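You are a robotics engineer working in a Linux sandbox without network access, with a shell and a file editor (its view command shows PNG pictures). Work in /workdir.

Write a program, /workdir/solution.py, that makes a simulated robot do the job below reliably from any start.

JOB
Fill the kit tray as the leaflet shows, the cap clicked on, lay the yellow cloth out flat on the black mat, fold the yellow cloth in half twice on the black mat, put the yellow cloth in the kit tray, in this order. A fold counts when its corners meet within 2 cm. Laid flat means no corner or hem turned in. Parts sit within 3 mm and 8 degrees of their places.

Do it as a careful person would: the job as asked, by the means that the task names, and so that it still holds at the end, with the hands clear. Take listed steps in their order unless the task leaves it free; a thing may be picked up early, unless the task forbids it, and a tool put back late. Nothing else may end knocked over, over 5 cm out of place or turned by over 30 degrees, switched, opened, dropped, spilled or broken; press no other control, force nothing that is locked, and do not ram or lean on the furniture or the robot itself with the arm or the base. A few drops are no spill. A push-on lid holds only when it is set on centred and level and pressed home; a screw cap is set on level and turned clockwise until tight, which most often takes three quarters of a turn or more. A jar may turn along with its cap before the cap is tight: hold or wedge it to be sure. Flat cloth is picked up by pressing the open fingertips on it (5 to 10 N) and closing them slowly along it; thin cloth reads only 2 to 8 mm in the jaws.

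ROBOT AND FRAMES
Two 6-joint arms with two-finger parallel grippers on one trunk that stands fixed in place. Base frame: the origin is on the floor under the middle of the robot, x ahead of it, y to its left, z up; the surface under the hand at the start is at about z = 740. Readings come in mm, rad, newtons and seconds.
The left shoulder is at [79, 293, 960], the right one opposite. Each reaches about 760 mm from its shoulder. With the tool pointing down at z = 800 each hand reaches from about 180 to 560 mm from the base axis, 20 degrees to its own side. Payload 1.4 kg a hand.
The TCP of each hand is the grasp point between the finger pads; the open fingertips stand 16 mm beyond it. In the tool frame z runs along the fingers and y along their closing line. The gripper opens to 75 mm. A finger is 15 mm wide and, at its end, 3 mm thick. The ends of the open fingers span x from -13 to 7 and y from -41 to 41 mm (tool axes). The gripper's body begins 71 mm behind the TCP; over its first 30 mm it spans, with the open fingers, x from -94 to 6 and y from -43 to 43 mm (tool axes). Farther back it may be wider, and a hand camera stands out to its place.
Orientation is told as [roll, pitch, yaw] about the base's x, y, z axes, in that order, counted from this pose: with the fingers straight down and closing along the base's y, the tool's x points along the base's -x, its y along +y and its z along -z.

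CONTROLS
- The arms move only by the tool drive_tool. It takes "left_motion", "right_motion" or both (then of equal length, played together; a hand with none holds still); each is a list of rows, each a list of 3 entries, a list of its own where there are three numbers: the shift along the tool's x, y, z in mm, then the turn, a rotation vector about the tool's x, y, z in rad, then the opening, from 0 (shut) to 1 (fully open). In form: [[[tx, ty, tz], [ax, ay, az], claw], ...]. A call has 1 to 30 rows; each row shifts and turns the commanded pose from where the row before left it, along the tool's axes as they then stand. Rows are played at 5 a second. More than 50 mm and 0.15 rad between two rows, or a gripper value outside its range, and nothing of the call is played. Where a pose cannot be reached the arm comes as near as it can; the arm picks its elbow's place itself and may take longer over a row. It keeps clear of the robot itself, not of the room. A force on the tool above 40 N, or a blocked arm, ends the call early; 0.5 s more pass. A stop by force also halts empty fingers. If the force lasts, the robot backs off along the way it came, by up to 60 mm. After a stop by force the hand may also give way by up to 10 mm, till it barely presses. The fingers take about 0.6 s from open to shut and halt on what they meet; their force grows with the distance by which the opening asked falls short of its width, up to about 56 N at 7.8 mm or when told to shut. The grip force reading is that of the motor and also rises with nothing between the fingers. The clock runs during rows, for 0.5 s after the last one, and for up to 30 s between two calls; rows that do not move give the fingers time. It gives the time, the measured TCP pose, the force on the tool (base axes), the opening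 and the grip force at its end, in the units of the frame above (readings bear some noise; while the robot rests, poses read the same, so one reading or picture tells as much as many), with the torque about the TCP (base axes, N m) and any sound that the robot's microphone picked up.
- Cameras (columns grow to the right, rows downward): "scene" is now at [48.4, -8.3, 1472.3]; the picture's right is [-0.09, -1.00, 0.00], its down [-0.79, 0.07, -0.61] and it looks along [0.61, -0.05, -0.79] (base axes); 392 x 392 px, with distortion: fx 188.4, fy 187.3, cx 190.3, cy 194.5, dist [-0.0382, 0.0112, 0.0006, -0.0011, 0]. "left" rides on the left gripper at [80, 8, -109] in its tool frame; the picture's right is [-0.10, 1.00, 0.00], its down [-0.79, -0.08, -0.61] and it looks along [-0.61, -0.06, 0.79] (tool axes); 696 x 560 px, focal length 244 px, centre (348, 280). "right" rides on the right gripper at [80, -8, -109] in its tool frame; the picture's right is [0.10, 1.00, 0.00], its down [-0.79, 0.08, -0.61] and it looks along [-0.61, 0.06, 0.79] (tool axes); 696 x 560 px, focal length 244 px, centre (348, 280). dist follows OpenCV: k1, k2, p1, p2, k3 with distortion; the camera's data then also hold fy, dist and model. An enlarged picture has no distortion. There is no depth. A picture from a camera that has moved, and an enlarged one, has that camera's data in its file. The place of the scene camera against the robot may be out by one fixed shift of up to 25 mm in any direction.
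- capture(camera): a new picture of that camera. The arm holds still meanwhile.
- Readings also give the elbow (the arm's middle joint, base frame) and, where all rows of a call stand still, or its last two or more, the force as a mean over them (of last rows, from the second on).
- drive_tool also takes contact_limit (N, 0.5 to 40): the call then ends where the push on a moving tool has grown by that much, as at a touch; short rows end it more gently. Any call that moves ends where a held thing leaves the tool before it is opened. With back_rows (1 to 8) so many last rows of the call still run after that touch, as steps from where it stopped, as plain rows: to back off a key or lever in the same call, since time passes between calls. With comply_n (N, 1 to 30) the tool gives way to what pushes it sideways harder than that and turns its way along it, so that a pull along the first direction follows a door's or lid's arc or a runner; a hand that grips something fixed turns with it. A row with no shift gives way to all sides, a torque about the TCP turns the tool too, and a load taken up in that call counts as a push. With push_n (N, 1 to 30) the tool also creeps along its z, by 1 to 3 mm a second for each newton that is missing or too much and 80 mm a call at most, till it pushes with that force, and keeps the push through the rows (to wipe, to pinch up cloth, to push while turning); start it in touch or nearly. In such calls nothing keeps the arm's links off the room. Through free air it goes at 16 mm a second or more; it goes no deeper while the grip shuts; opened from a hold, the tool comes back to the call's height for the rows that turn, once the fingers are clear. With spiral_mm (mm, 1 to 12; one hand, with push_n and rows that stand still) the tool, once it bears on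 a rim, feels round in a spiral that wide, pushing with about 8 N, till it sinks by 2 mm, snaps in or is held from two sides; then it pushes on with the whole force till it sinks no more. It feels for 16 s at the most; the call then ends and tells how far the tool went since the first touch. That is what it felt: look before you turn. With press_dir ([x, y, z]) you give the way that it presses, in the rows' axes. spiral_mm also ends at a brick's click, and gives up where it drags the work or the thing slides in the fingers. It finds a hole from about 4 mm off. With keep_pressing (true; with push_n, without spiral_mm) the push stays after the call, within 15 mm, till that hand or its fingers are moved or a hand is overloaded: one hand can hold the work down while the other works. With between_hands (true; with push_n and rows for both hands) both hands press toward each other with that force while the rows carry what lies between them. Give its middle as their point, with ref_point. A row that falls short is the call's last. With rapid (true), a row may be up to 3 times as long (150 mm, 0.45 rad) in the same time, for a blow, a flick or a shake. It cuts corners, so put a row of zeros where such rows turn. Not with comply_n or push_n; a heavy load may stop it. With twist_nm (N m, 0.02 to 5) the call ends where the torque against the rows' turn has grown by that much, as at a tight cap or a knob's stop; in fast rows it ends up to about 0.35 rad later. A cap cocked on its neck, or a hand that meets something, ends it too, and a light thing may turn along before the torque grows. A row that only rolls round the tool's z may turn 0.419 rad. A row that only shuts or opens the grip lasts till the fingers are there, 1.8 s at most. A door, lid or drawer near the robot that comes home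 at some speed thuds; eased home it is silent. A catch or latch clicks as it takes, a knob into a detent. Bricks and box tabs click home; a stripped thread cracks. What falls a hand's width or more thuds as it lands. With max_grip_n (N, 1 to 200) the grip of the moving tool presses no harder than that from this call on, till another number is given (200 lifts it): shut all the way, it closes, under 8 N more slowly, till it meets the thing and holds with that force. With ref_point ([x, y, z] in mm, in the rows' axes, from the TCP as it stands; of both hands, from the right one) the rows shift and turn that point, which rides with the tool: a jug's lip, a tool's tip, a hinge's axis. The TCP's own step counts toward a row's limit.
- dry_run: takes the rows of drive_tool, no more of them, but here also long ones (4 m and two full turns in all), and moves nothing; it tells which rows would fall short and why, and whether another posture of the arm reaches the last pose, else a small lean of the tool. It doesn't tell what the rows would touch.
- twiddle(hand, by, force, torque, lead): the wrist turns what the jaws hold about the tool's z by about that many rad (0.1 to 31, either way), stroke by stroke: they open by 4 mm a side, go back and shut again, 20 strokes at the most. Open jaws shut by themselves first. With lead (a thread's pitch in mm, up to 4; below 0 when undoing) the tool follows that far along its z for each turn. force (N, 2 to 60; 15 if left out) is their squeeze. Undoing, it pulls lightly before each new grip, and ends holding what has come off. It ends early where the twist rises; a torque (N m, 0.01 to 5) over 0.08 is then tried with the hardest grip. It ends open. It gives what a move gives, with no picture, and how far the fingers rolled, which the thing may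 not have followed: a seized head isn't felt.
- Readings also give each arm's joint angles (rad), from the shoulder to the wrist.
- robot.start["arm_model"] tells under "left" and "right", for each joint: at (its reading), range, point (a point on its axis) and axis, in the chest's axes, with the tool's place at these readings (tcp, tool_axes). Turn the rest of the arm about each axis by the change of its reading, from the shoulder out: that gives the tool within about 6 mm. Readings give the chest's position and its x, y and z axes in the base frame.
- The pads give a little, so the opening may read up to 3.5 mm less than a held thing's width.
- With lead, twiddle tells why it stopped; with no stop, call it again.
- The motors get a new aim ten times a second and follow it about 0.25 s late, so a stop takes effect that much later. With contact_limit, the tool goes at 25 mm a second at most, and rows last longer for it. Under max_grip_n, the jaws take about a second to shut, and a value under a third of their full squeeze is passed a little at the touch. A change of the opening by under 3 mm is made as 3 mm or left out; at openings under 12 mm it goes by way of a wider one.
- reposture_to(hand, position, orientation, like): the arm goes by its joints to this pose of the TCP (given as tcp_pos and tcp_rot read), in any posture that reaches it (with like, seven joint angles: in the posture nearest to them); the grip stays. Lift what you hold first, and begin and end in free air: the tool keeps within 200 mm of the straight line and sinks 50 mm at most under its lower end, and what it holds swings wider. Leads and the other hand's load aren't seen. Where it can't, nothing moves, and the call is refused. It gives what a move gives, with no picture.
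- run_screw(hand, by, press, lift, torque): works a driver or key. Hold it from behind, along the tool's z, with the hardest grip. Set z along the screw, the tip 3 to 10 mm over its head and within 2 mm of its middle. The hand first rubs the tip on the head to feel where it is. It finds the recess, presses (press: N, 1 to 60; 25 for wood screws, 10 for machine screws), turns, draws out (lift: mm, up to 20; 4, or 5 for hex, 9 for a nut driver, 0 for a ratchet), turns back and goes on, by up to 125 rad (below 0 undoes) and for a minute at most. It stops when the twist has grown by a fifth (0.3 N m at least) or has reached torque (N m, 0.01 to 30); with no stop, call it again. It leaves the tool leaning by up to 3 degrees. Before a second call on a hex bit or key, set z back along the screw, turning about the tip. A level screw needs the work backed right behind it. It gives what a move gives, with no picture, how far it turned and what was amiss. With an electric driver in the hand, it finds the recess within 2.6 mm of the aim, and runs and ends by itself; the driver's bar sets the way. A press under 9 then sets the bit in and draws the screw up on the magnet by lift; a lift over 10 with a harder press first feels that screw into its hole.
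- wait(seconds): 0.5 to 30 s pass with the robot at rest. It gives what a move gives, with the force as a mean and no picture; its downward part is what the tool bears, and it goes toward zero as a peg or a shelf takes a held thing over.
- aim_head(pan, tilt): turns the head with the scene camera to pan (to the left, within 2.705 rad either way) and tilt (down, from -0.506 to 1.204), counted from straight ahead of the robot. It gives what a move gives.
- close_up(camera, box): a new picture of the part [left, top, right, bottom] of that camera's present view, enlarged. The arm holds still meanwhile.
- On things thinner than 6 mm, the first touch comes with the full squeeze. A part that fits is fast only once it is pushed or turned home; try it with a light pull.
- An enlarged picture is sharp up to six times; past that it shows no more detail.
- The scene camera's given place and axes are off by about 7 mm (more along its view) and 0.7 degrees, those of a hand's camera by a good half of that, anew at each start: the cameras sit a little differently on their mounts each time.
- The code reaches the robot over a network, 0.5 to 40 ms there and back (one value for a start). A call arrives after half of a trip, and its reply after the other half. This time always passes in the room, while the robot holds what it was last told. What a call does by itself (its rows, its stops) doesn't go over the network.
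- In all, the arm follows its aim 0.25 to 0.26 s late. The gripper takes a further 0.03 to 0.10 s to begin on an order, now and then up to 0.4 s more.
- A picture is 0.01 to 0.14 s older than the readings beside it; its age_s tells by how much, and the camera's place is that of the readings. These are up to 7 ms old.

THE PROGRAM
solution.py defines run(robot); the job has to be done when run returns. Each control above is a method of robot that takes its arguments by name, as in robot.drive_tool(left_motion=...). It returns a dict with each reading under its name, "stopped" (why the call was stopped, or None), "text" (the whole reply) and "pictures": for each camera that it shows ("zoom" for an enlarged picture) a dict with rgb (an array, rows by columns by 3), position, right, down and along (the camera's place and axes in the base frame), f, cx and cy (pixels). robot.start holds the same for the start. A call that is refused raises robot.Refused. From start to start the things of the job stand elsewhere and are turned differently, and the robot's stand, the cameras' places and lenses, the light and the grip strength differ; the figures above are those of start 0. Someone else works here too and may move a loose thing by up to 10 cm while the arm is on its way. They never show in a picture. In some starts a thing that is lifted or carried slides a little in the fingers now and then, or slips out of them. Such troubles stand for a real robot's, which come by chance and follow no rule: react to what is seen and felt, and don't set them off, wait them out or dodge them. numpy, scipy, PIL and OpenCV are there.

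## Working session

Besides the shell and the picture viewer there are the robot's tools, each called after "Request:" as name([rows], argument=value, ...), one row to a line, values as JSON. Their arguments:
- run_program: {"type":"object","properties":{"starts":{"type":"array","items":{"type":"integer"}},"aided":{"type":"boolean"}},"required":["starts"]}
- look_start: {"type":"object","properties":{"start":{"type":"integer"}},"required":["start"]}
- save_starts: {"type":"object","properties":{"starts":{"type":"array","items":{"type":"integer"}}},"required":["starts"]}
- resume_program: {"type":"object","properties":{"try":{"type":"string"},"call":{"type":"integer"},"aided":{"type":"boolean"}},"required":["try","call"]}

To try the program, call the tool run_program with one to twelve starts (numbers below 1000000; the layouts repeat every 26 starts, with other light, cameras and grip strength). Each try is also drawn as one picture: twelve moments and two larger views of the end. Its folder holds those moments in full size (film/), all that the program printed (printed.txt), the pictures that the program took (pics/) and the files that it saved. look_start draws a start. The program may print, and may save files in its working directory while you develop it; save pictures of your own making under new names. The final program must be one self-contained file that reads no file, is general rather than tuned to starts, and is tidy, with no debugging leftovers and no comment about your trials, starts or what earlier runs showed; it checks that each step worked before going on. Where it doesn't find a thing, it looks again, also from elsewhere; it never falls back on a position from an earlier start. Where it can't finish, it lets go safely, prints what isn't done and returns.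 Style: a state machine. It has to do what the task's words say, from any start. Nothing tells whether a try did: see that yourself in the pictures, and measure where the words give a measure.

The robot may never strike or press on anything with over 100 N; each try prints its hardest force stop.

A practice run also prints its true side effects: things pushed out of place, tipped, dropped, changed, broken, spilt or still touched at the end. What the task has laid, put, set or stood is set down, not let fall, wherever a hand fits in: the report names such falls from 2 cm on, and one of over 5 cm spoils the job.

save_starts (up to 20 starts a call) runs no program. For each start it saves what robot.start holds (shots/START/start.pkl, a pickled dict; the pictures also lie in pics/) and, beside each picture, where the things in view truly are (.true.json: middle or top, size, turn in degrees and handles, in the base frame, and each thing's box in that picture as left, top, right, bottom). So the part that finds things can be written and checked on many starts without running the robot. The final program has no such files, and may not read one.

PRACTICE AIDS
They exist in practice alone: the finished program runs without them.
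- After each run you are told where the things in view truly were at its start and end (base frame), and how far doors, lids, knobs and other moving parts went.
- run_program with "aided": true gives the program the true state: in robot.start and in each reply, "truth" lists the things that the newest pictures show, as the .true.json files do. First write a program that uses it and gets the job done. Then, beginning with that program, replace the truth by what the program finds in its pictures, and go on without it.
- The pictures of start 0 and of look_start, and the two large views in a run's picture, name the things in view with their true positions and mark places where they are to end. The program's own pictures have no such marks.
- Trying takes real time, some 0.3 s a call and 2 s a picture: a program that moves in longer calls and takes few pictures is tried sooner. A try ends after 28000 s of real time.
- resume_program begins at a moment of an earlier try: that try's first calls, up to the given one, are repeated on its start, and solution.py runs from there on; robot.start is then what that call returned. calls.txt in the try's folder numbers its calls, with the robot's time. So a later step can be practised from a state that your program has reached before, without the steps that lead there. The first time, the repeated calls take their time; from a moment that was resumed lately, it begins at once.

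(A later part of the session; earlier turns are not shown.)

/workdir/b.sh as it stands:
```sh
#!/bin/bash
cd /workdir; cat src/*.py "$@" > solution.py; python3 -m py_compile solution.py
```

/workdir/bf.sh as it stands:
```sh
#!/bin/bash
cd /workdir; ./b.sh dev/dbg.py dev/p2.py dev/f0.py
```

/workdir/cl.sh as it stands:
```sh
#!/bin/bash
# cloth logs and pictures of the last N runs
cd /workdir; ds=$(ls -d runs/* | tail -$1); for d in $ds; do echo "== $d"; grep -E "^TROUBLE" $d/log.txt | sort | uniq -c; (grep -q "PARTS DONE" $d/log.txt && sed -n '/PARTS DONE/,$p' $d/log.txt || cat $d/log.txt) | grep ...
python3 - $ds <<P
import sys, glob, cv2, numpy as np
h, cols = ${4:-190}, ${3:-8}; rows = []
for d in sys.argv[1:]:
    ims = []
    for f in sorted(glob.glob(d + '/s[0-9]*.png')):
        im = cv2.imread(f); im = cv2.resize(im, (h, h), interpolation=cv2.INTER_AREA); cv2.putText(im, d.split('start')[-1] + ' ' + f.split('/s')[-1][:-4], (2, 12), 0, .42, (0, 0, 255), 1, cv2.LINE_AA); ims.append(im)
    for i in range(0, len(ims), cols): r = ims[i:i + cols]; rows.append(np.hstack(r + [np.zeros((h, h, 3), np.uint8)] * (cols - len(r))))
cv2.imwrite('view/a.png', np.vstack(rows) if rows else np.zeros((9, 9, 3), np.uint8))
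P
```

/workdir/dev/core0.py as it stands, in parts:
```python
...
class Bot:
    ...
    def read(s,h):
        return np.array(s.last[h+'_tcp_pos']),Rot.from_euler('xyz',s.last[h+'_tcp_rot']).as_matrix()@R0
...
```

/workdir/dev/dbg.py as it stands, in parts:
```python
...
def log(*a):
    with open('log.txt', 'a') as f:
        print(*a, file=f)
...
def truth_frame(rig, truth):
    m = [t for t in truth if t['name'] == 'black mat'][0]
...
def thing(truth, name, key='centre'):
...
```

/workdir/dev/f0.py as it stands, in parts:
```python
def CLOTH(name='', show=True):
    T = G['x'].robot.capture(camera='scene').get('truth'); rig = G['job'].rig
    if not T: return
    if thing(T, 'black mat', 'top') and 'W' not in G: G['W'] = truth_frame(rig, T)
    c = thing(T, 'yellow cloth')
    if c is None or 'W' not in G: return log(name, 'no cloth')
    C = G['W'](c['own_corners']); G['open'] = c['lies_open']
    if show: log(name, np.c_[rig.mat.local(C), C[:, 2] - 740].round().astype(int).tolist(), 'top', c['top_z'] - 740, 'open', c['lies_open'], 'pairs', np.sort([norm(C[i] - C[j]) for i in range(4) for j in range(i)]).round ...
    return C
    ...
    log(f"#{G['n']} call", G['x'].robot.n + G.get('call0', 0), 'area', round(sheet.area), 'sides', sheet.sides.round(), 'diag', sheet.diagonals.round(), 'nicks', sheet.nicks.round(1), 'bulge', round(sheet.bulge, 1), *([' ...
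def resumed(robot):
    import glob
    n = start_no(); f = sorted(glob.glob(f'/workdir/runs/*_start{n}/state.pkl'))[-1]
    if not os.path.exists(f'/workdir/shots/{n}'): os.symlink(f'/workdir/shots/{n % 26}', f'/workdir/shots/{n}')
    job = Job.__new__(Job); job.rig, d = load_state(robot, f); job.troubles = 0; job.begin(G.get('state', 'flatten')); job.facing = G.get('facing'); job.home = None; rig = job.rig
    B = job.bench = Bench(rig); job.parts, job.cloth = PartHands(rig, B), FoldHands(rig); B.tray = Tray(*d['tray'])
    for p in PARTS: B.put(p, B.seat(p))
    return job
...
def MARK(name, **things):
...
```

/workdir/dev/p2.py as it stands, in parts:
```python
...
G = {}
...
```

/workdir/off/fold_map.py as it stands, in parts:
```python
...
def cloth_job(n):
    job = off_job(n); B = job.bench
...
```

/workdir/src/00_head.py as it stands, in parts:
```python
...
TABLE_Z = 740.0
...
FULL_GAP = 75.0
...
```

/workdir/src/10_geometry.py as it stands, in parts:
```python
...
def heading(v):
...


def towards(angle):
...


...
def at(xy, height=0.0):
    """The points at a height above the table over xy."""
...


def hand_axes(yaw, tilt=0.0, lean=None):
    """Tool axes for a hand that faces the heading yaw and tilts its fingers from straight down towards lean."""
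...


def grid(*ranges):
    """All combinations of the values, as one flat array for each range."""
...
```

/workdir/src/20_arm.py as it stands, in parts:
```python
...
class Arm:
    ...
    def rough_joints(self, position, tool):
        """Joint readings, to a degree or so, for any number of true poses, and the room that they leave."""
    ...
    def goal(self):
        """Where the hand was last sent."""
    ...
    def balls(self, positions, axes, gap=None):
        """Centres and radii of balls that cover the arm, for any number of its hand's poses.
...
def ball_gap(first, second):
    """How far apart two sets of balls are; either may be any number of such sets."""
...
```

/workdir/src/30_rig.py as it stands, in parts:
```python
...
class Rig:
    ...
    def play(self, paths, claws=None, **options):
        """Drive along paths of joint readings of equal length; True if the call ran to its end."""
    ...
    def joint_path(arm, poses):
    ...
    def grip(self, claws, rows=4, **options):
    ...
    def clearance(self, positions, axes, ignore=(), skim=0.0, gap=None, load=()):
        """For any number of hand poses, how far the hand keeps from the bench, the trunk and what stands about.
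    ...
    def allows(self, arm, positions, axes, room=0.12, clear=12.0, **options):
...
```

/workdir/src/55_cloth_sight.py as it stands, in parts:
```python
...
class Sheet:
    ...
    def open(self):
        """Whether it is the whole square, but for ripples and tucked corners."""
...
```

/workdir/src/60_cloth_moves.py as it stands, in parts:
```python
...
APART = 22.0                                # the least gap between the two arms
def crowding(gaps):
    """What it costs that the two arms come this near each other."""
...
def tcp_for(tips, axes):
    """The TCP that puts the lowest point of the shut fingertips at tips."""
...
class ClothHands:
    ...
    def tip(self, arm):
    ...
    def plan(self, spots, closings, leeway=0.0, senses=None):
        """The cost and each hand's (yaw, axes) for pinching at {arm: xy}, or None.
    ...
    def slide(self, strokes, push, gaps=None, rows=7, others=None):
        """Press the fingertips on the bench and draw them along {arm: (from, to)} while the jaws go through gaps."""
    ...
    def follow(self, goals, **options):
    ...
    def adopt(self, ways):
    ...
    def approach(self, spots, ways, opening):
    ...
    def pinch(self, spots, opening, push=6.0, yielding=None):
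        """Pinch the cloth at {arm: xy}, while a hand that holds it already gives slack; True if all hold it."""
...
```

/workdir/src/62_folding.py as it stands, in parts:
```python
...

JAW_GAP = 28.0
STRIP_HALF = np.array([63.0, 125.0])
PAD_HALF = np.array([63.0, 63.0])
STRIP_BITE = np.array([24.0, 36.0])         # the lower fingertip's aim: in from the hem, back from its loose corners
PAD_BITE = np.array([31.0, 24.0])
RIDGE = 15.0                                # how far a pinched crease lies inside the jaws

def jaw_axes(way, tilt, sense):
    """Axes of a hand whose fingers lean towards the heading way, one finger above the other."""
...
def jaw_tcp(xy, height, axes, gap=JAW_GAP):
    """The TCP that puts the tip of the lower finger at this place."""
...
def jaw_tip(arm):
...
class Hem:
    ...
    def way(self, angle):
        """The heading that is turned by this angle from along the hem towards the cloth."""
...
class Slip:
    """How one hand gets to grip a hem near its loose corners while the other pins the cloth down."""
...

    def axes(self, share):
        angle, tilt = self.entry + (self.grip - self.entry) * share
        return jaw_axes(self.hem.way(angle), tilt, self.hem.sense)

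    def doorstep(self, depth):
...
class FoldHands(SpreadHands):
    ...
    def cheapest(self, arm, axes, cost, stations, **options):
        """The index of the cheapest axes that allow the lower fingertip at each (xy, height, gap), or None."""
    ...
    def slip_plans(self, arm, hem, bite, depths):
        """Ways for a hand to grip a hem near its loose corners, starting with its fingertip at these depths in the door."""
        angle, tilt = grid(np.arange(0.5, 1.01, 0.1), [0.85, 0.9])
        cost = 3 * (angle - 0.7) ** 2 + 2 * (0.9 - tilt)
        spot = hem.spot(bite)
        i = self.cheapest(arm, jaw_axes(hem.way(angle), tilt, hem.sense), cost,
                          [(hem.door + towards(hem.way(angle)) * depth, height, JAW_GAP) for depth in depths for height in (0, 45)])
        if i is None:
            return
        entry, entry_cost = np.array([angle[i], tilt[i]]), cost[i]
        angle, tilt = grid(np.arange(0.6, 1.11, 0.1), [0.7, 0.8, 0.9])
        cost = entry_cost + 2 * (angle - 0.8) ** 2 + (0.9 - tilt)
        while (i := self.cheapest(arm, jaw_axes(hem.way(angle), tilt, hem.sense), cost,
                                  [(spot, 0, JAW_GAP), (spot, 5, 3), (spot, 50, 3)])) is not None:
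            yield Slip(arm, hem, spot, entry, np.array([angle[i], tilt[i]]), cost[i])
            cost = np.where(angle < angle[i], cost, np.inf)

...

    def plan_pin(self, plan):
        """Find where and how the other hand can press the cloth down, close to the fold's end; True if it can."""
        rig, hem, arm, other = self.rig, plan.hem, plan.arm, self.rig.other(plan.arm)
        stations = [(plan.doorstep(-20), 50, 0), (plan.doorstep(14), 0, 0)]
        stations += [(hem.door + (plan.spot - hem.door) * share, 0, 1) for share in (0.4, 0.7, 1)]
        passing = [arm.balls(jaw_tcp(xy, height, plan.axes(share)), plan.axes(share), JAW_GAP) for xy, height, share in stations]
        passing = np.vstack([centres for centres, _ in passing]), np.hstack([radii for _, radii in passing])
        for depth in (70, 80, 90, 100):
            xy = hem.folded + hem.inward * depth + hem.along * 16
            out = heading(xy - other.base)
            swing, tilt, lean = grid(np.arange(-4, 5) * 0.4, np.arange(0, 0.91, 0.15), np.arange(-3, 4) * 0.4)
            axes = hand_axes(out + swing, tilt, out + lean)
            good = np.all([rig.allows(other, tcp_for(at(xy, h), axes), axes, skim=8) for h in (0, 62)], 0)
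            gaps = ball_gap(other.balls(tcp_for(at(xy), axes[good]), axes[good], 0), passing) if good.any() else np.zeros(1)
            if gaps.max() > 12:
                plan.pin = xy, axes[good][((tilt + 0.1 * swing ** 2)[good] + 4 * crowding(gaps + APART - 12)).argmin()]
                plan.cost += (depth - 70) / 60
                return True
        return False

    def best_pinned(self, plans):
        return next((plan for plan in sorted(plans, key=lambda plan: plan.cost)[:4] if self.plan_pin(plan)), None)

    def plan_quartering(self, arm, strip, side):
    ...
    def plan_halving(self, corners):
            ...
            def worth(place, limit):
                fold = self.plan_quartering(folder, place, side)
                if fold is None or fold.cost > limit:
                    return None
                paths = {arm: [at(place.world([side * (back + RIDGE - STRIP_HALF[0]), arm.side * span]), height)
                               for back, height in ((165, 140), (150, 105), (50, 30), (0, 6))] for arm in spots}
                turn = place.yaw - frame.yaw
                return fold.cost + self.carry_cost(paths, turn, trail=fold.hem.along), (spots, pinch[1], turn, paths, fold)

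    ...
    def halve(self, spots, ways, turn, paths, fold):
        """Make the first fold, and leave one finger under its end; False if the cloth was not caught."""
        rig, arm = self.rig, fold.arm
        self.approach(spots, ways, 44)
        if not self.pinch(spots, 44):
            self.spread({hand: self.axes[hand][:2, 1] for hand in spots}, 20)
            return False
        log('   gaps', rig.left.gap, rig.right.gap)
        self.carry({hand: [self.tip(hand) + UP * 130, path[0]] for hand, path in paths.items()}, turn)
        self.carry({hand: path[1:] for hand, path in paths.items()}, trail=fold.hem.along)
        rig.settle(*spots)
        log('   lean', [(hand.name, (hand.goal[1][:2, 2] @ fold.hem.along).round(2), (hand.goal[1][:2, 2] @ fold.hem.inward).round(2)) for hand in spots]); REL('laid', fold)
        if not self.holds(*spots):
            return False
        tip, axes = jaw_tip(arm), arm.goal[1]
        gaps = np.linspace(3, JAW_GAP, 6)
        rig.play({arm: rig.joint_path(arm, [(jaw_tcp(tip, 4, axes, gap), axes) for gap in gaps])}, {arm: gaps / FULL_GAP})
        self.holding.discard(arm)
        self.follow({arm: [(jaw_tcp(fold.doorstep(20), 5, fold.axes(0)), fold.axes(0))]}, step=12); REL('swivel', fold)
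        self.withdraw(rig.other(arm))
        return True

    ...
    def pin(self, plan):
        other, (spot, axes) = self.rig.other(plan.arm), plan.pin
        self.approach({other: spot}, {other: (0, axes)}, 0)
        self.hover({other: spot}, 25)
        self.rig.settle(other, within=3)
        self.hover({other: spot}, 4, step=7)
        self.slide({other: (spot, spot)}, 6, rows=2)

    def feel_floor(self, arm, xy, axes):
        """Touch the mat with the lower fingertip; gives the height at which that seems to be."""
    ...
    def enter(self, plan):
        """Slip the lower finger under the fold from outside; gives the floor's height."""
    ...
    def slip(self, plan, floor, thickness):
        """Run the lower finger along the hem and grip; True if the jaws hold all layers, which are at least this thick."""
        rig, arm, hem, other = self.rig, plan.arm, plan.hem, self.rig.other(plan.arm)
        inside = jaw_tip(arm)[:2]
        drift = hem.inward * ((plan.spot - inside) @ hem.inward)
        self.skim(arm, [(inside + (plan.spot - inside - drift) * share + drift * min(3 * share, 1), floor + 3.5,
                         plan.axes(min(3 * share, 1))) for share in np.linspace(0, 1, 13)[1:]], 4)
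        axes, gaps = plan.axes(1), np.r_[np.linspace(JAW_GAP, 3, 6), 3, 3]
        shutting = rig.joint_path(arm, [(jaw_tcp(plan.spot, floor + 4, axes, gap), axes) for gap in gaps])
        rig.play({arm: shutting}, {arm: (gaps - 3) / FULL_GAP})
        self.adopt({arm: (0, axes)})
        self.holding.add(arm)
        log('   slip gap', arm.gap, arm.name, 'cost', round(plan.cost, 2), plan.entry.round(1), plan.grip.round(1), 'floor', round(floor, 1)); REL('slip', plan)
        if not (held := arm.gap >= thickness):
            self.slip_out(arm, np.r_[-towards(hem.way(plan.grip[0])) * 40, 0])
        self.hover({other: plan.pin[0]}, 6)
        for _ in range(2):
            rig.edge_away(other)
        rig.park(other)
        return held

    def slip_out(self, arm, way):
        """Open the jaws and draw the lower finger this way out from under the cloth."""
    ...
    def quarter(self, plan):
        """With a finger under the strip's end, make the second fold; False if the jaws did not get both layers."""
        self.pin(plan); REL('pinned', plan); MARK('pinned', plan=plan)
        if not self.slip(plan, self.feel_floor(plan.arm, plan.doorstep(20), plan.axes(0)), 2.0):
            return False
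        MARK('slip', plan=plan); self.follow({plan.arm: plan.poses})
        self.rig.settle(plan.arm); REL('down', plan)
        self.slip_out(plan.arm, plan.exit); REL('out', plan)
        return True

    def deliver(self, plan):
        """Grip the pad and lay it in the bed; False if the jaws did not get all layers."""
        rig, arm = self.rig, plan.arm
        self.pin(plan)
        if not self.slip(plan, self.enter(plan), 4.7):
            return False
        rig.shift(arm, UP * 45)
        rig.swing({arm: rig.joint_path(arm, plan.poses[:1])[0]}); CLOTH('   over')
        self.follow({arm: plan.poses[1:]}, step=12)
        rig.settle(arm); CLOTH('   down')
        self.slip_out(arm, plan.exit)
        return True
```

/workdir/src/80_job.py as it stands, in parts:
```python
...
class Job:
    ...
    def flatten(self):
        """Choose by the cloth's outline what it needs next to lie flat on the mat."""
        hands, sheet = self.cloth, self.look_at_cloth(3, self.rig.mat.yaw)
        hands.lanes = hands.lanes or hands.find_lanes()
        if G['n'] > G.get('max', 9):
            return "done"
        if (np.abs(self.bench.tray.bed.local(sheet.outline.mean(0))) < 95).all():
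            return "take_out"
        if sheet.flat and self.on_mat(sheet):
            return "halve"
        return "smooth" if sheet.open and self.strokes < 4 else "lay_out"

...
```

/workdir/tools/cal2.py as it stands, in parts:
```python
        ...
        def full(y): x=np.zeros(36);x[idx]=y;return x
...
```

Request:
resume_program(try="165_start43", call=451, aided=true)

```text
start 43: the program ran to its end; ended at 633 s after 23 calls; force stops 0; side effects: care cloth is still touched; picture: runs/168_start43/film.png
truly, at the start (base frame, mm): screen spray middle [667.0, 348.0, 784.0], turned -114.0 degrees; dust brush middle [595.0, 169.0, 776.0], turned -62.0 degrees; swab tube middle [460.0, -7.0, 773.0], turned -99.0 degrees; spray cap middle [569.0, 326.0, 753.0], turned -84.0 degrees; yellow cloth middle [308.0, 519.0, 759.0], its own corners [[339.0, 643.0, 743.0], [314.0, 533.0, 741.0], [382.0, 456.0, 741.0], [211.0, 513.0, 741.0]], 31% lying open; black mat top [372.0, 215.0, 740.0], turned -90.0 degrees; kit tray top [495.0, 504.0, 744.0], turned -90.0 degrees; keyboard unit middle [522.0, -447.0, 745.0], turned -88.0 degrees; terminal case middle [585.0, -295.0, 766.0], turned -90.0 degrees; display unit middle [612.0, -447.0, 744.0], turned -92.0 degrees; cell cradle middle [535.0, -570.0, 744.0], turned -90.0 degrees; face plate middle [585.0, -120.0, 755.0], turned -90.0 degrees; panel rest middle [585.0, -120.0, 746.0], turned -90.0 degrees; kit tray middle [495.0, 535.0, 755.0], turned -90.0 degrees; thumb nut middle [505.0, -5.0, 745.0], turned -90.0 degrees
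truly, at the end (base frame, mm): screen spray middle [549.0, 627.0, 787.0], turned -49.0 degrees; dust brush middle [489.0, 626.0, 780.0], turned -34.0 degrees; swab tube middle [434.0, 625.0, 777.0], turned 15.0 degrees; spray cap middle [549.0, 627.0, 823.0], turned -51.0 degrees; yellow cloth middle [419.0, 190.0, 746.0], its own corners [[466.0, 291.0, 749.0], [494.0, 85.0, 742.0], [495.0, 87.0, 741.0], [449.0, 288.0, 741.0]], 43% lying open; black mat top [372.0, 215.0, 740.0], turned -90.0 degrees; kit tray top [494.0, 504.0, 744.0], turned -89.0 degrees; kit tray middle [493.0, 535.0, 755.0], turned -89.0 degrees; care kit leaflet middle [835.0, 307.0, 873.0], turned -95.0 degrees; face plate middle [585.0, -120.0, 755.0], turned -90.0 degrees
```

```bash
cd /workdir && ./cl.sh 1 . 4 400
```

```text
== runs/168_start43
pin 70.0 16.000000000000004 [-2.4 -2.1  7.2] [-0.27  0.57] 744.0620232710925
 no cloth
 no cloth
 no cloth
 no cloth
 no cloth
 no cloth
```

View /workdir/view/a.png

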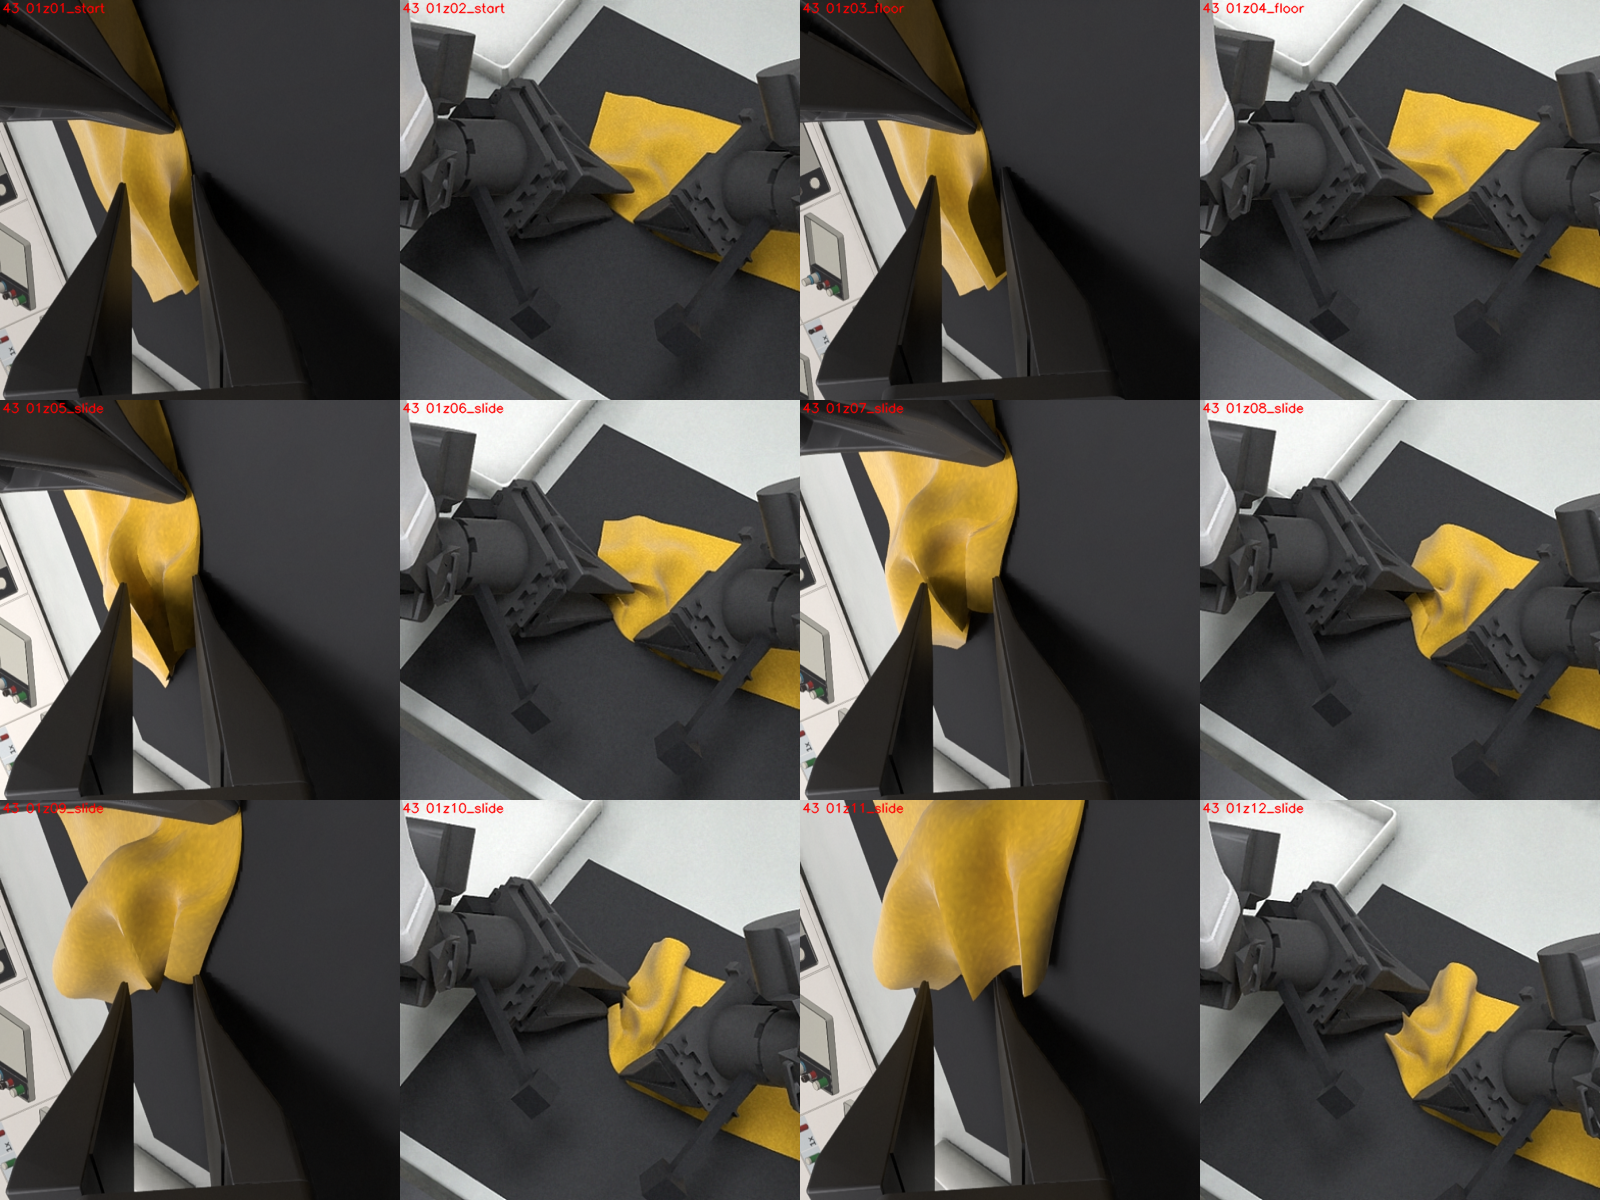

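```bash
cd /workdir && ls -la --time-style=+%H:%M dev/*.py | awk '{print $6,$5,$7}' | sort | tr '\n' ';'; echo; for f in c2 c3 c4 c5 c6 c7; do echo "--- $f"; grep -E "^def |^    def |^class |\"\"\"|#" dev/$f.py | cut -c1-170; done; cat dev/queue.txt | head
```

```text
08:37 1005 dev/p2.py;08:37 1082 dev/c1.py;08:37 1156 dev/p1.py;08:37 123 dev/c2.py;08:37 14188 dev/c5.py;08:37 1514 dev/p4.py;08:37 1699 dev/cal.py;08:37 1874 dev/c0.py;08:37 2268 dev/c3.py;08:37 3712 dev/core0.py;08:37 395 dev/y.py;08:37 4172 dev/c7.py;08:37 488 dev/e1.py;08:37 5314 dev/c4.py;08:37 604 dev/p0.py;08:37 6660 dev/c6.py;08:37 817 dev/p5.py;08:37 833 dev/e2.py;08:37 908 dev/e3.py;08:44 1317 dev/p3.py;08:58 263 dev/j0.py;09:48 3163 dev/dbg.py;10:56 2070 dev/k1.py;11:01 1333 dev/k2.py;11:51 1534 dev/u1.py;12:18 1106 dev/u2.py;12:28 2352 dev/u3.py;13:02 816 dev/s1.py;14:13 5642 dev/f0.py;14:38 1098 dev/g1.py;
--- c2
def run(robot):
--- c3
def look(x, name, pts=None):
def first(x):
def choose(x, o, cs):
def run(robot):
--- c4
class Y(X):
    def __init__(s, robot):
def clear_parts(x):
def can(x, arm, tip):
def lay(x, width, shift, height=300):
def drag(x, arm, xy):
def choose(x, o, cs, trail):
def flatten(x):
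def run(robot):
--- c5
def tp(x, spots, closings=None, opening=50, push=8):
def cin(C, i, d=30):
def lay2(x, width, shift=0, height=300, opening=50, snap=False):
def edge_pinch(x, C, i, j, opening=36, mode=.5, edge=7, push=8):
    """i: left hand's corner. mode 0: closing across the edge, .5 bisector, 1 along"""
def lay3(x, width, sense, shift=0, height=300, opening=36, stop=110):
def trial(x, a, p, R, opening, push, rows=8):
def smooth_release(x, outs, opening=50, push=4):
def lay3(x, width, sense, shift=0, height=300, opening=50, stop=75):
def can2(x, tips, turn=0):
def lay3(x, width, sense, shift=0, height=280, opening=50, stop=75):
def tip_axes(x, a, pts, wall, along=None):
    """one hand orientation for touching all pts with shut fingers"""
def wipe(x, pin, p, a, s, e, force=3, hold=8):
def press_q(a, q, f):
def slide_jaws(x, moves, push, rows=7):
    """moves: arm -> (from xy, to xy, R, gap0, gap1)"""
def corner_pinch(x, A, B, centre, opening=42, so=8, edge=10):
def shake(x, d, n=3, amp=50):
def lay4(x, width, sense, shift=0, height=300, opening=42, stop=115, shaking=None):
def fold1(x, C, opening=44, end=0):
def corner_pinch(x, A, B, centre, opening=42):
def withdraw(x, *arms):
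def fold2(x, C, a, back=58, opening=56, push=8, sense=1):
def fold2(x, C, a, back=58, opening=56, push=8, sense=1):
--- c6
def hlook(x, a, xy, name, h=110, box=None):
def look(x, name, pts=None):
def square(x, S, gain=1.0):
def mism(x, C, u):
def foldA(x, S, u, end, opening=44, inset=12, trail=True):
    """u: wished laying direction; end: where the fold edge's middle ends"""
def foldB(x, S, a, sense=-1, opening=75, push=8, back=0):
def pat(x, a, p, d, slide=0, push=5):
def turn_cloth(x, spots, centre, to, turn):
def nextp():
def foldB(x, S, a, sense=-1, opening=75, push=8, back=0):
def hem_pinch(x, a, hem, n, g, push=6, out=10):
def foldC(x, S, a, g=30, side=12, top=90):
--- c7
def register(x, filled=False):
def sheet(x, yaw, name, h=3, pts=None):
def show(plan): log('plan', plan.arm.name, plan.branch, plan.hem.folded.round(), plan.hem.loose.round(), plan.entry, plan.grip, round(plan.cost, 2), 'pin', ((plan.pin[0] 
def fold2(x, hems=((1, 0), (2, 3)), **kw):
def deliver(x, hems=((1, 0), (3, 0))):
def top(x, back=28, op=60, push=8, diag=False, rel='spread', edge=2):
```

```bash
cd /workdir && sed -n 1,135p src/20_arm.py && grep -n "def hand_axes" -A12 src/10_geometry.py
```

```text
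# ---------------------------------------------------------------- one arm

class Arm:
    """An arm's kinematics, with the errors of its readings as they are learnt from pictures."""

    # Joint offsets, give of the joints under the hand's weight, the arm's mount, the camera's mount.
    USUAL = np.r_[np.zeros(6), 0, 0.02, 0.03, 0.11, 0.11, 0, np.zeros(12)]
    SPREAD = np.r_[0.015, 0.015, 0.025, 0.05, 0.03, 0.07, 1e-4, 0.015, 0.02, 0.04, 0.05, 0.03,
                   20, 20, 8, 0.015, 0.02, 0.02, 5, 4, 5, 0.008, 0.008, 0.008]
    PLAY = np.r_[[0.8] * 3, [0.002] * 3]
    STIFFNESS = np.array([80, 80, 80, 20, 20, 20]) * 1000.0
    # Balls (x, y, z, radius in the tool's axes) that cover the hand behind its fingertips, and its camera.
    HAND = np.array([[-20, -20, -45, 26], [-20, 20, -45, 26], [-18, -24, -88, 30], [-18, 24, -88, 30],
                     [-68, -24, -88, 30], [-68, 24, -88, 30], [-44, 0, -130, 38], [-44, 0, -170, 38], [-44, 0, -225, 40],
                     [10, 0, -135, 16], [45, 0, -125, 16], [84, 0, -114, 21]], float)
    FINGER = np.array([[-9, 2, 10, 7], [1, 2, 10, 7], [-16, 4, -8, 9], [-1, 4, -8, 9], [-25, 6, -28, 11], [-4, 6, -28, 11],
                       [-34, 9, -50, 15], [-8, 9, -50, 15]], float)

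    def __init__(self, name, start):
        model = start["arm_model"][name]
        self.name, self.side = name, 1 if name == "left" else -1
        self.joints = [i for i, axis in enumerate(model["axis"]) if any(axis)]
        chest = np.array(start["chest position"], float)
        self.axis = unit(np.array(model["axis"])[self.joints])
        self.point = np.array(model["point"])[self.joints] + chest
        self.home = np.array(model["at"])[self.joints]
        self.limits = np.array(model["range"])[self.joints]
        self.rest = (np.array(model["tcp"]) + chest, Rotation.from_matrix(np.array(model["tool_axes"]).T).as_matrix())
        self.base = self.point[0, :2]
        self.measure_links()
        self.error = self.USUAL.copy()
        self.doubt = np.diag(self.SPREAD ** 2)
        self.sightings, self.tip_rays = [], None
        self.q = self.home.copy()
        self.update(start)
        self.lens = View(start["pictures"][name])
        position, axes = self.reading
        self.mount = (axes.T @ (self.lens.position - position), axes.T @ self.lens.axes)
        self.friction = np.array([3.0, 11.0, 7.0, 5.0, 6.0, 4.0]) / 1000
        self.claw = self.gap / FULL_GAP
        self.load = np.empty((0, 4))
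        self.rest_here()

    def rest_here(self):
        """Go on from where the hand is; the robot's own commanded pose is then known only roughly."""
        self.aim, self.lead = self.q.copy(), np.zeros(6)
        self.command, self.in_step = self.reading, False

    def relax(self):
        """Aim at where the joints are, so that the hand presses on nothing."""
        self.aim, self.lead = self.q.copy(), np.zeros(6)

    def nudge(self, turns):
        """Lead the joints that are to turn a little further than before, until they slip."""
        senses = np.sign(turns)
        strain = np.maximum(senses * (self.aim + self.lead - self.q) + 0.0015, 0.6 * self.friction + 0.6 * np.abs(turns))
        self.aim = np.where(senses, self.q + turns, self.aim)
        self.lead = np.where(senses, senses * strain - turns, self.lead)

    def row_to(self, q, claw):
        """The next row for drive_tool; it leads each moving joint by as much as its friction holds it back."""
        moved = q - self.aim
        self.lead = self.lead + np.minimum(np.abs(moved) / 0.004, 1) * (self.friction * np.sign(moved) - self.lead)
        self.aim, self.claw = q, float(np.clip(claw, 0, 1))
        step = twist_between(self.command, self.chain(np.clip(q + self.lead, *self.limits.T))[:2])
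        step = step / max(1, norm(step[:3]) / 48, norm(step[3:]) / 0.145)
        axes, self.command = self.command[1], shifted(self.command, step)
        return [(step[:3] @ axes).tolist(), (step[3:] @ axes).tolist(), self.claw]

    def give(self, q, force):
        """How far the joints' aims must lie beyond a touch at q for the hand to push with this force."""
        position, _, axes, points = self.true_chain(q)
        return np.cross(axes, position - points) @ force / self.STIFFNESS

    def measure_links(self):
        position, tool = self.rest
        wrist = self.point[5] + self.axis[5] * ((self.point[4] - self.point[5]) @ self.axis[5])
        self.wrist = (wrist - position) @ tool
        self.lengths = norm(np.diff(np.vstack([self.point[1:4], wrist]), axis=0))
        self.home_angles = self.link_angles(position, tool)[0]
        nudged = [self.link_angles(*self.chain(q)[:2])[0] for q in self.home + 0.05 * np.eye(6)]
        self.senses = np.sign(np.diag(wrap(nudged - self.home_angles)))

    def update(self, reply):
        name = self.name
        axes = Rotation.from_euler("xyz", reply[name + "_tcp_rot"]).as_matrix() @ TOOL_DOWN
        self.reading = (np.array(reply[name + "_tcp_pos"], float), axes)
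        self.q = self.solve(self.reading, np.array(reply[name + "_joint angles"])[self.joints], self.chain)[0]
        self.gap = float(reply[name + "_finger_gap"])
        self.force = np.array(reply[name + "_contact_force"], float)

    def chain(self, q):
        """TCP, tool axes, joint axes and joint points as the robot itself reckons them."""
        turn, shift = np.eye(3), np.zeros(3)
        axes, points = np.empty((6, 3)), np.empty((6, 3))
        for i, angle in enumerate(q - self.home):
            axes[i], points[i] = turn @ self.axis[i], turn @ self.point[i] + shift
            turn = turn @ rot(self.axis[i] * angle)
            shift = points[i] - turn @ self.point[i]
        return turn @ self.rest[0] + shift, turn @ self.rest[1], axes, points

    def levers(self, q):
        position, tool, axes, points = self.chain(q)
        arms = (position + tool @ [-25, 0, -130] - points) / 1000
        return axes[:, 1] * arms[:, 0] - axes[:, 0] * arms[:, 1]

    def true_chain(self, q):
        """The same in the world, where they truly are."""
        e = self.error
        position, tool, axes, points = self.chain(q + e[:6] + e[6:12] * self.levers(q))
        turn, pivot = rot(e[15:18]), self.point[0]
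        return (turn @ (position - pivot) + pivot + e[12:15], turn @ tool, axes @ turn.T,
                (points - pivot) @ turn.T + pivot + e[12:15])

    def solve(self, pose, q, chain):
        """Joint angles near q for a pose, and whether they reach it."""
        weight = np.array([1, 1, 1, 200, 200, 200.0])
        for _ in range(25):
            position, tool, axes, points = chain(q)
            miss = twist_between((position, tool), pose) * weight
            if np.abs(miss).max() < 0.05:
                return q, True
            slope = np.vstack([np.cross(axes, position - points).T, axes.T]) * weight[:, None]
            step = np.linalg.solve(slope.T @ slope + 20 * np.eye(6), slope.T @ miss)
            moved = np.clip(q + step / max(1, np.abs(step).max() / 0.5), *self.limits.T)
            if np.abs(moved - q).max() < 2e-4:
                return moved, np.abs(miss).max() < 0.3
            q = moved
        return q, False

    def link_angles(self, position, tool):
        """The angles that the links make for any number of poses, and whether the arm is long enough."""
        wrist = position + tool @ self.wrist - self.point[0]
        azimuth = np.arctan2(wrist[..., 1], wrist[..., 0])
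54:def hand_axes(yaw, tilt=0.0, lean=None):
55-    """Tool axes for a hand that faces the heading yaw and tilts its fingers from straight down towards lean."""
56-    yaw, tilt, lean = np.broadcast_arrays(yaw, tilt, yaw if lean is None else lean)
57-    angles = np.stack([lean, -tilt, yaw - lean], -1).reshape(-1, 3)
58-    return Rotation.from_euler("ZYZ", angles).as_matrix().reshape(yaw.shape + (3, 3)) @ TOOL_DOWN
59-
60-
61-def grid(*ranges):
62-    """All combinations of the values, as one flat array for each range."""
63-    return [values.ravel() for values in np.meshgrid(*ranges, indexing="ij")]
64-
65-
66-def box_corners(half):
```

```bash
cd /workdir && ./bf.sh && cat > off/tilt_map.py <<'E'
exec(open('/workdir/off/fold_map.py').read().split("if __name__")[0])
job = cloth_job(0); rig = job.rig; arm = rig.left; rig.obstacles = {}
print(arm.limits.round(2).tolist())
for gap in (28, 50, 75):
  for off in (0, -0.4, -0.8):
    row = []
    for r in range(260, 661, 50):
        xy = arm.base + towards(-0.2) * r; tilts = np.arange(0.5, 1.45, 0.05); axes = jaw_axes(np.full(len(tilts), -0.2 + off), tilts, 1)
        p = jaw_tcp(xy, 0, axes, gap); j = arm.rough_joints(p, axes)[1] > 0.1; c = rig.clearance(p, axes, skim=14) > 8
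        row.append('%.2f-%.2f' % (tilts[j].min(), tilts[j].max()) if j.any() else '   --    ')
    print(gap, off, *row, 'clear', tilts[c].max().round(2))
E
python3 off/tilt_map.py
```

```text
Traceback (most recent call last):
  File "/workdir/off/tilt_map.py", line 1, in <module>
    exec(open('/workdir/off/fold_map.py').read().split("if __name__")[0])
    ~~~~^^^^^^^^^^^^^^^^^^^^^^^^^^^^^^^^^^^^^^^^^^^^^^^^^^^^^^^^^^^^^^^^^
  File "<string>", line 1
    exec(open('/workdir/off/plan1.py').read().split("
                                                    ^
SyntaxError: unterminated string literal (detected at line 1)
```

```bash
cd /workdir && head -5 off/fold_map.py > off/cj.py && sed -i "1s#.*#exec(open('/workdir/off/cj.py').read())#" off/tilt_map.py && python3 off/tilt_map.py
```

```text
[[-2.58, 3.02], [-1.54, 2.06], [0.03, 3.05], [-1.54, 1.54], [0.03, 3.11], [-2.06, 2.06]]
28 0 0.50-0.60 0.50-0.90 0.50-0.95 0.50-1.05 0.50-1.15 0.50-1.25 0.50-1.35 0.50-1.40 0.60-1.40 clear 1.15
28 -0.4 0.50-1.05 0.50-1.10 0.50-1.15 0.50-1.20 0.50-1.30 0.50-1.35 0.50-1.40 0.50-1.40 0.75-1.40 clear 1.15
28 -0.8 0.50-1.40 0.50-1.40 0.50-1.40 0.50-1.40 0.50-1.40 0.50-1.40 0.50-1.40 0.80-1.40    --     clear 1.15
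50 0 0.50-0.65 0.50-0.90 0.50-1.00 0.50-1.10 0.50-1.15 0.50-1.25 0.50-1.35 0.50-1.40 0.65-1.40 clear 1.35
50 -0.4 0.50-1.05 0.50-1.10 0.50-1.15 0.50-1.20 0.50-1.30 0.50-1.40 0.50-1.40 0.55-1.40 0.80-1.40 clear 1.35
50 -0.8 0.50-1.40 0.50-1.40 0.50-1.40 0.50-1.40 0.50-1.40 0.50-1.40 0.50-1.40 0.85-1.40    --     clear 1.35
75 0 0.50-0.70 0.50-0.95 0.50-1.00 0.50-1.10 0.50-1.20 0.50-1.30 0.50-1.40 0.50-1.40 0.70-1.40 clear 1.4
75 -0.4 0.50-1.05 0.50-1.10 0.50-1.15 0.50-1.25 0.50-1.30 0.50-1.40 0.50-1.40 0.60-1.40 0.85-1.40 clear 1.4
75 -0.8 0.50-1.40 0.50-1.40 0.50-1.40 0.50-1.40 0.50-1.40 0.50-1.40 0.55-1.40 0.85-1.40 1.40-1.40 clear 1.4
```

```bash
cd /workdir && for d in runs/16[2-8]*; do echo $d $(stat -c %w $d | cut -c12-19) $(stat -c %w $d/spy.txt | cut -c12-19) $(stat -c %y $d/spy.txt | cut -c12-19) $(stat -c %y $d/film.png | cut -c12-19) $(wc -l < $d/spy.txt); done
```

```text
runs/162_start43 13:58:05 13:58:07 14:01:08 00:00:00 56
runs/163_start43 14:02:19 14:02:20 14:04:04 00:00:00 44
runs/164_start43 14:07:52 14:07:53 14:12:06 00:00:00 66
runs/165_start43 14:13:49 14:13:50 14:16:04 00:00:00 53
runs/166_start52 14:16:41 14:16:42 14:23:41 00:00:00 112
runs/167_start53 14:24:16 14:24:18 14:37:01 00:00:00 236
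runs/168_start43 14:39:09 14:41:15 14:41:51 00:00:00 23
```

```bash
cd /workdir && cat > ed.py <<'E'
def sub(f, a, b, n=1):
    f = '/workdir/' + f; s = open(f).read(); assert s.count(a) >= 1, (f, a); open(f, 'w').write(s.replace(a, b) if n == 0 else s.replace(a, b, n))
def cut(f, a, b, new):
    """replace from a up to (not including) b"""
    f = '/workdir/' + f; s = open(f).read(); i = s.index(a); j = s.index(b, i + 1) if b else len(s); open(f, 'w').write(s[:i] + new + s[j:])
E
python3 - <<'E'
from ed import *
f = 'src/62_folding.py'
sub(f, "STRIP_BITE = np.array([24.0, 36.0])", "STRIP_BITE = np.array([22.0, 28.0])")
sub(f, "RIDGE = 15.0 ", "RIDGE = 22.0 ")
sub(f, '''    def axes(self, share):
        angle, tilt = self.entry + (self.grip - self.entry) * share
''', '''    def axes(self, shares):
        """The hand's axes when its angle and its tilt have gone these shares of the way from the entry to the grip."""
        angle, tilt = self.entry + (self.grip - self.entry) * shares
''')
sub(f, '''        angle, tilt = grid(np.arange(0.5, 1.01, 0.1), [0.85, 0.9])
        cost = 3 * (angle - 0.7) ** 2 + 2 * (0.9 - tilt)''', '''        angle, tilt = grid(np.arange(0.5, 1.01, 0.1), [0.9, 1.0, 1.1])
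        cost = 3 * (angle - 0.7) ** 2 + 2 * (1.1 - tilt)''')
sub(f, '''            yield Slip(arm, hem, spot, entry, np.array([angle[i], tilt[i]]), cost[i])
''', '''            plan = Slip(arm, hem, spot, entry, np.array([angle[i], tilt[i]]), cost[i])
            if self.cheapest(arm, plan.axes([1, 0])[None], np.zeros(1), [(spot, 0, JAW_GAP)]) is not None:
                yield plan
''')
cut(f, "    def plan_pin(self", "    def best_pinned", '''    def plan_pin(self, plan):
        """Find where and how the other hand can press the cloth down with both fingertips, near the fold; True if it can."""
        rig, hem, arm, other = self.rig, plan.hem, plan.arm, self.rig.other(plan.arm)
        stations = [(plan.doorstep(-20), 50, 0), (plan.doorstep(14), 0, 0), (plan.spot, 0, 1)]
        stations += [(hem.door + (plan.spot - hem.door) * share, 0, [1, 0]) for share in (0.4, 0.7, 1)]
        passing = [arm.balls(jaw_tcp(xy, height, plan.axes(shares)), plan.axes(shares), JAW_GAP) for xy, height, shares in stations]
        passing = np.vstack([centres for centres, _ in passing]), np.hstack([radii for _, radii in passing])
        swing, tilt, depth, opening = grid(np.arange(-6, 7) * 0.3, np.arange(0, 0.91, 0.15), [70, 80, 90, 100], [PIN_GAP, 0])
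        yaw = heading(hem.door - other.base) + swing
        axes = hand_axes(yaw, tilt)
        reach = axes[:, :2, 1] * (np.sign(axes[:, :2, 1] @ hem.along) * opening / 2)[:, None]
        spots = hem.folded + hem.inward * depth[:, None] + hem.along * 16 + reach
        cost = (depth - 70) / 60 + 0.5 * (opening == 0) + 0.1 * tilt + 0.02 * swing ** 2
        good = np.abs(depth + 2 * reach @ hem.inward - 88) < 25
        for height in (0, 62):
            good[good] = rig.allows(other, tcp_for(at(spots[good], height), axes[good]), axes[good], skim=8)
        if good.any():
            cost[good] += crowding(ball_gap(other.balls(tcp_for(at(spots[good]), axes[good]), axes[good], PIN_GAP), passing) + APART - 12)
        i = np.where(good, cost, np.inf).argmin()
        plan.pin, plan.cost = (spots[i], axes[i], opening[i]), plan.cost + cost[i] / 2
        return good[i] and cost[i] < np.inf

''')
sub(f, "JAW_GAP = 28.0\n", "JAW_GAP = 28.0\nPIN_GAP = 46.0\n")
sub(f, '''        other, (spot, axes) = self.rig.other(plan.arm), plan.pin
        self.approach({other: spot}, {other: (0, axes)}, 0)''', '''        other, (spot, axes, opening) = self.rig.other(plan.arm), plan.pin
        log('   pin', ((spot - plan.hem.folded) @ np.c_[plan.hem.inward, plan.hem.along]).round(), (axes[:2, 1] @ np.c_[plan.hem.inward, plan.hem.along]).round(1), opening)
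        self.approach({other: spot}, {other: (0, axes)}, opening)''')
sub(f, "self.slide({other: (spot, spot)}, 6, rows=2)", "self.slide({other: (spot, spot)}, 8, rows=2)")
sub(f, "((165, 140), (150, 105), (50, 30), (0, 6))", "((165, 135), (150, 100), (50, 34), (0, 20))")
sub(f, "self.approach(spots, ways, 44)\n        if not self.pinch(spots, 44):", "self.approach(spots, ways, 56)\n        if not self.pinch(spots, 56):")
cut(f, "        tip, axes = jaw_tip(arm), arm.goal[1]\n", "        self.holding.discard(arm)\n        self.follow({arm: [(jaw_tcp(fold.doorstep", '''        tip, axes = jaw_tip(arm), arm.goal[1]
        gaps = np.linspace(3, JAW_GAP, 6)
        rig.play({arm: rig.joint_path(arm, [(jaw_tcp(tip, tip[2] - TABLE_Z, axes, gap), axes) for gap in gaps])}, {arm: gaps / FULL_GAP})
''')
sub(f, "[(jaw_tcp(fold.doorstep(20), 5, fold.axes(0)), fold.axes(0))]", "[(jaw_tcp(fold.doorstep(26), 6, fold.axes(0)), fold.axes(0))]")
sub(f, "self.feel_floor(plan.arm, plan.doorstep(20), plan.axes(0)), 2.0)", "self.feel_floor(plan.arm, plan.doorstep(26), plan.axes(0)), 1.9)")
sub(f, "plan.axes(min(3 * share, 1))) for", "plan.axes([min(3 * share, 1), 0])) for")
sub(f, '''        axes, gaps = plan.axes(1), np.r_[np.linspace(JAW_GAP, 3, 6), 3, 3]
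        shutting = rig.joint_path(arm, [(jaw_tcp(plan.spot, floor + 4, axes, gap), axes) for gap in gaps])
        rig.play({arm: shutting}, {arm: (gaps - 3) / FULL_GAP})
        self.adopt({arm: (0, axes)})''', '''        shares = np.minimum(np.arange(8) / 5, 1)
        turns, gaps = [plan.axes([1, share]) for share in shares], JAW_GAP + (3 - JAW_GAP) * shares
        shutting = rig.joint_path(arm, [(jaw_tcp(plan.spot, floor + 4, axes, gap), axes) for axes, gap in zip(turns, gaps)])
        rig.play({arm: shutting}, {arm: (gaps - 3) / FULL_GAP})
        self.adopt({arm: (0, turns[-1])})''')
sub(f, "self.enter(plan), 4.7)", "self.enter(plan), 3.9)")
sub(f, "self.slip_out(arm, np.r_[-towards(hem.way(plan.grip[0])) * 40, 0])", "self.slip_out(arm, np.r_[-towards(hem.way(plan.grip[0])) * 26, 5])")
sub(f, "        self.pin(plan)\n        if not self.slip(plan, self.enter", "        MARK('pad', plan=plan); self.pin(plan)\n        if not self.slip(plan, self.enter")
f = 'dev/f0.py'
sub(f, "G['W'] = truth_frame(rig, T)", "G['W0'] = [t for t in T if t['name'] == 'black mat']\n    if 'W0' in G: G['W'] = truth_frame(rig, G['W0'])")
sub(f, "if thing(T, 'black mat', 'top') and 'W' not in G:", "if thing(T, 'black mat', 'top') and 'W0' not in G:")
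E
grep -n "def balls" -A22 src/20_arm.py; echo "max=1, film2=1" > dev/params.txt; ./bf.sh; timeout 550 python3 off/fold_map.py 0 1 3 17 20 2>&1 | sed 's/np.float64//g'
```

```text
275:    def balls(self, positions, axes, gap=None):
276-        """Centres and radii of balls that cover the arm, for any number of its hand's poses.
277-
278-        They fit the fingers closely if their gap is given."""
279-        azimuth, shoulder, elbow = np.moveaxis(self.link_angles(positions - self.error[12:15], axes)[0][..., :3, None], -2, 0)
280-        out = np.concatenate([np.cos(azimuth), np.sin(azimuth), 0 * azimuth], -1)
281-        joints = [np.r_[self.base, self.point[1, 2]] + self.error[12:15] + out * norm(self.point[1, :2] - self.base)]
282-        for length, angle in zip(self.lengths, (shoulder, shoulder + elbow)):
283-            joints.append(joints[-1] + length * (np.sin(angle) * out + np.cos(angle) * UP))
284-        hand = np.vstack([[*self.wrist, 60], np.vstack([self.HAND, [0, 0, 0, 25]]) if gap is None else self.hand_balls(gap)])
285-        centres = [np.linspace(*joints[:2], 4, False, axis=-2), np.linspace(*joints[1:], 7, axis=-2),
286-                   positions[..., None, :] + hand[:, :3] @ np.swapaxes(axes, -1, -2)]
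287-        return np.concatenate(centres, -2), np.r_[np.full(11, 42.0), hand[:, 3]]
288-
289-
290-def ball_gap(first, second):
291-    """How far apart two sets of balls are; either may be any number of such sets."""
292-    squares = [np.sum(centres ** 2, -1) for centres, _ in (first, second)]
293-    distances = squares[0][..., :, None] + squares[1][..., None, :] - 2 * first[0] @ np.swapaxes(second[0], -1, -2)
294-    return (np.sqrt(np.abs(distances)) - first[1][:, None] - second[1]).min((-2, -1))
0 lanes 72 [20. 20.] 0.0 (1, 330) 0.53 turn 0.0 right c 0.27 pad [40. 62.] -0.0 pack None shove ((0.64), array([40., 63.]), -0.5) t 7 4 6
1 lanes 80 [0. 0.] 0.0 (-1, 330) 0.46 turn 0.0 left c 0.75 pad [  0. -41.] 0.0 pack 1.27 shove ((0.86), array([  0., -42.]), 0.25) t 7 1 10
3 lanes 29 [0. 0.] 0.79 (-1, 280) 0.53 turn -0.2 right c 0.18 pad [-61.  75.] 0.59 pack None shove ((0.74), array([-40.,  63.]), -1.0) t 2 2 5
17 lanes 50 [  0. -38.] 0.0 (-1, 330) 0.68 turn 0.2 left c 0.41 pad [ 52. -82.] 0.2 pack None shove ((0.6), array([ 40., -63.]), 0.5) t 5 1 4
20 lanes 76 [0. 0.] 0.0 (1, 330) 0.42 turn 0.4 right c 0.18 pad [-4. 57.] 0.4 pack None shove ((1.6), array([-40., -42.]), 2.25) t 6 3 13
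```

```bash
cd /workdir && python3 - <<'E'
from ed import *
sub('src/80_job.py', '''        if G['n'] > G.get('max', 9):
            return "done"
''', '')
sub('dev/f0.py', "def resumed(robot):", "    if G['n'] > G.get('max', 99) or G.get('once') and (G['job'].troubles or name in G['once']): raise SystemExit\ndef resumed(robot):")
E
echo "max=3, film2=1, once=['x']" > dev/params.txt; ./bf.sh
```

```text
(no output)
```

Request:
resume_program(try="151_start43", call=420, aided=true)

```text
start 43: the program ran to its end; ended at 752 s after 114 calls; force stops 0; side effects: none; picture: runs/169_start43/film.png
truly, at the start (base frame, mm): screen spray middle [667.0, 348.0, 784.0], turned -114.0 degrees; dust brush middle [595.0, 169.0, 776.0], turned -62.0 degrees; swab tube middle [460.0, -7.0, 773.0], turned -99.0 degrees; spray cap middle [569.0, 326.0, 753.0], turned -84.0 degrees; yellow cloth middle [308.0, 519.0, 759.0], its own corners [[339.0, 643.0, 743.0], [314.0, 533.0, 741.0], [382.0, 456.0, 741.0], [211.0, 513.0, 741.0]], 31% lying open; black mat top [372.0, 215.0, 740.0], turned -90.0 degrees; kit tray top [495.0, 504.0, 744.0], turned -90.0 degrees; keyboard unit middle [522.0, -447.0, 745.0], turned -88.0 degrees; terminal case middle [585.0, -295.0, 766.0], turned -90.0 degrees; display unit middle [612.0, -447.0, 744.0], turned -92.0 degrees; cell cradle middle [535.0, -570.0, 744.0], turned -90.0 degrees; face plate middle [585.0, -120.0, 755.0], turned -90.0 degrees; panel rest middle [585.0, -120.0, 746.0], turned -90.0 degrees; kit tray middle [495.0, 535.0, 755.0], turned -90.0 degrees; thumb nut middle [505.0, -5.0, 745.0], turned -90.0 degrees
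truly, at the end (base frame, mm): screen spray middle [551.0, 627.0, 787.0], turned -48.0 degrees; dust brush middle [491.0, 626.0, 780.0], turned -33.0 degrees; swab tube middle [436.0, 624.0, 777.0], turned 16.0 degrees; spray cap middle [551.0, 627.0, 823.0], turned -50.0 degrees; yellow cloth middle [493.0, 503.0, 748.0], its own corners [[432.0, 567.0, 749.0], [435.0, 564.0, 746.0], [436.0, 559.0, 745.0], [429.0, 561.0, 750.0]], 27% lying open; black mat top [372.0, 215.0, 740.0], turned -90.0 degrees; kit tray top [498.0, 504.0, 744.0], turned -88.0 degrees; kit tray middle [497.0, 535.0, 755.0], turned -88.0 degrees
```

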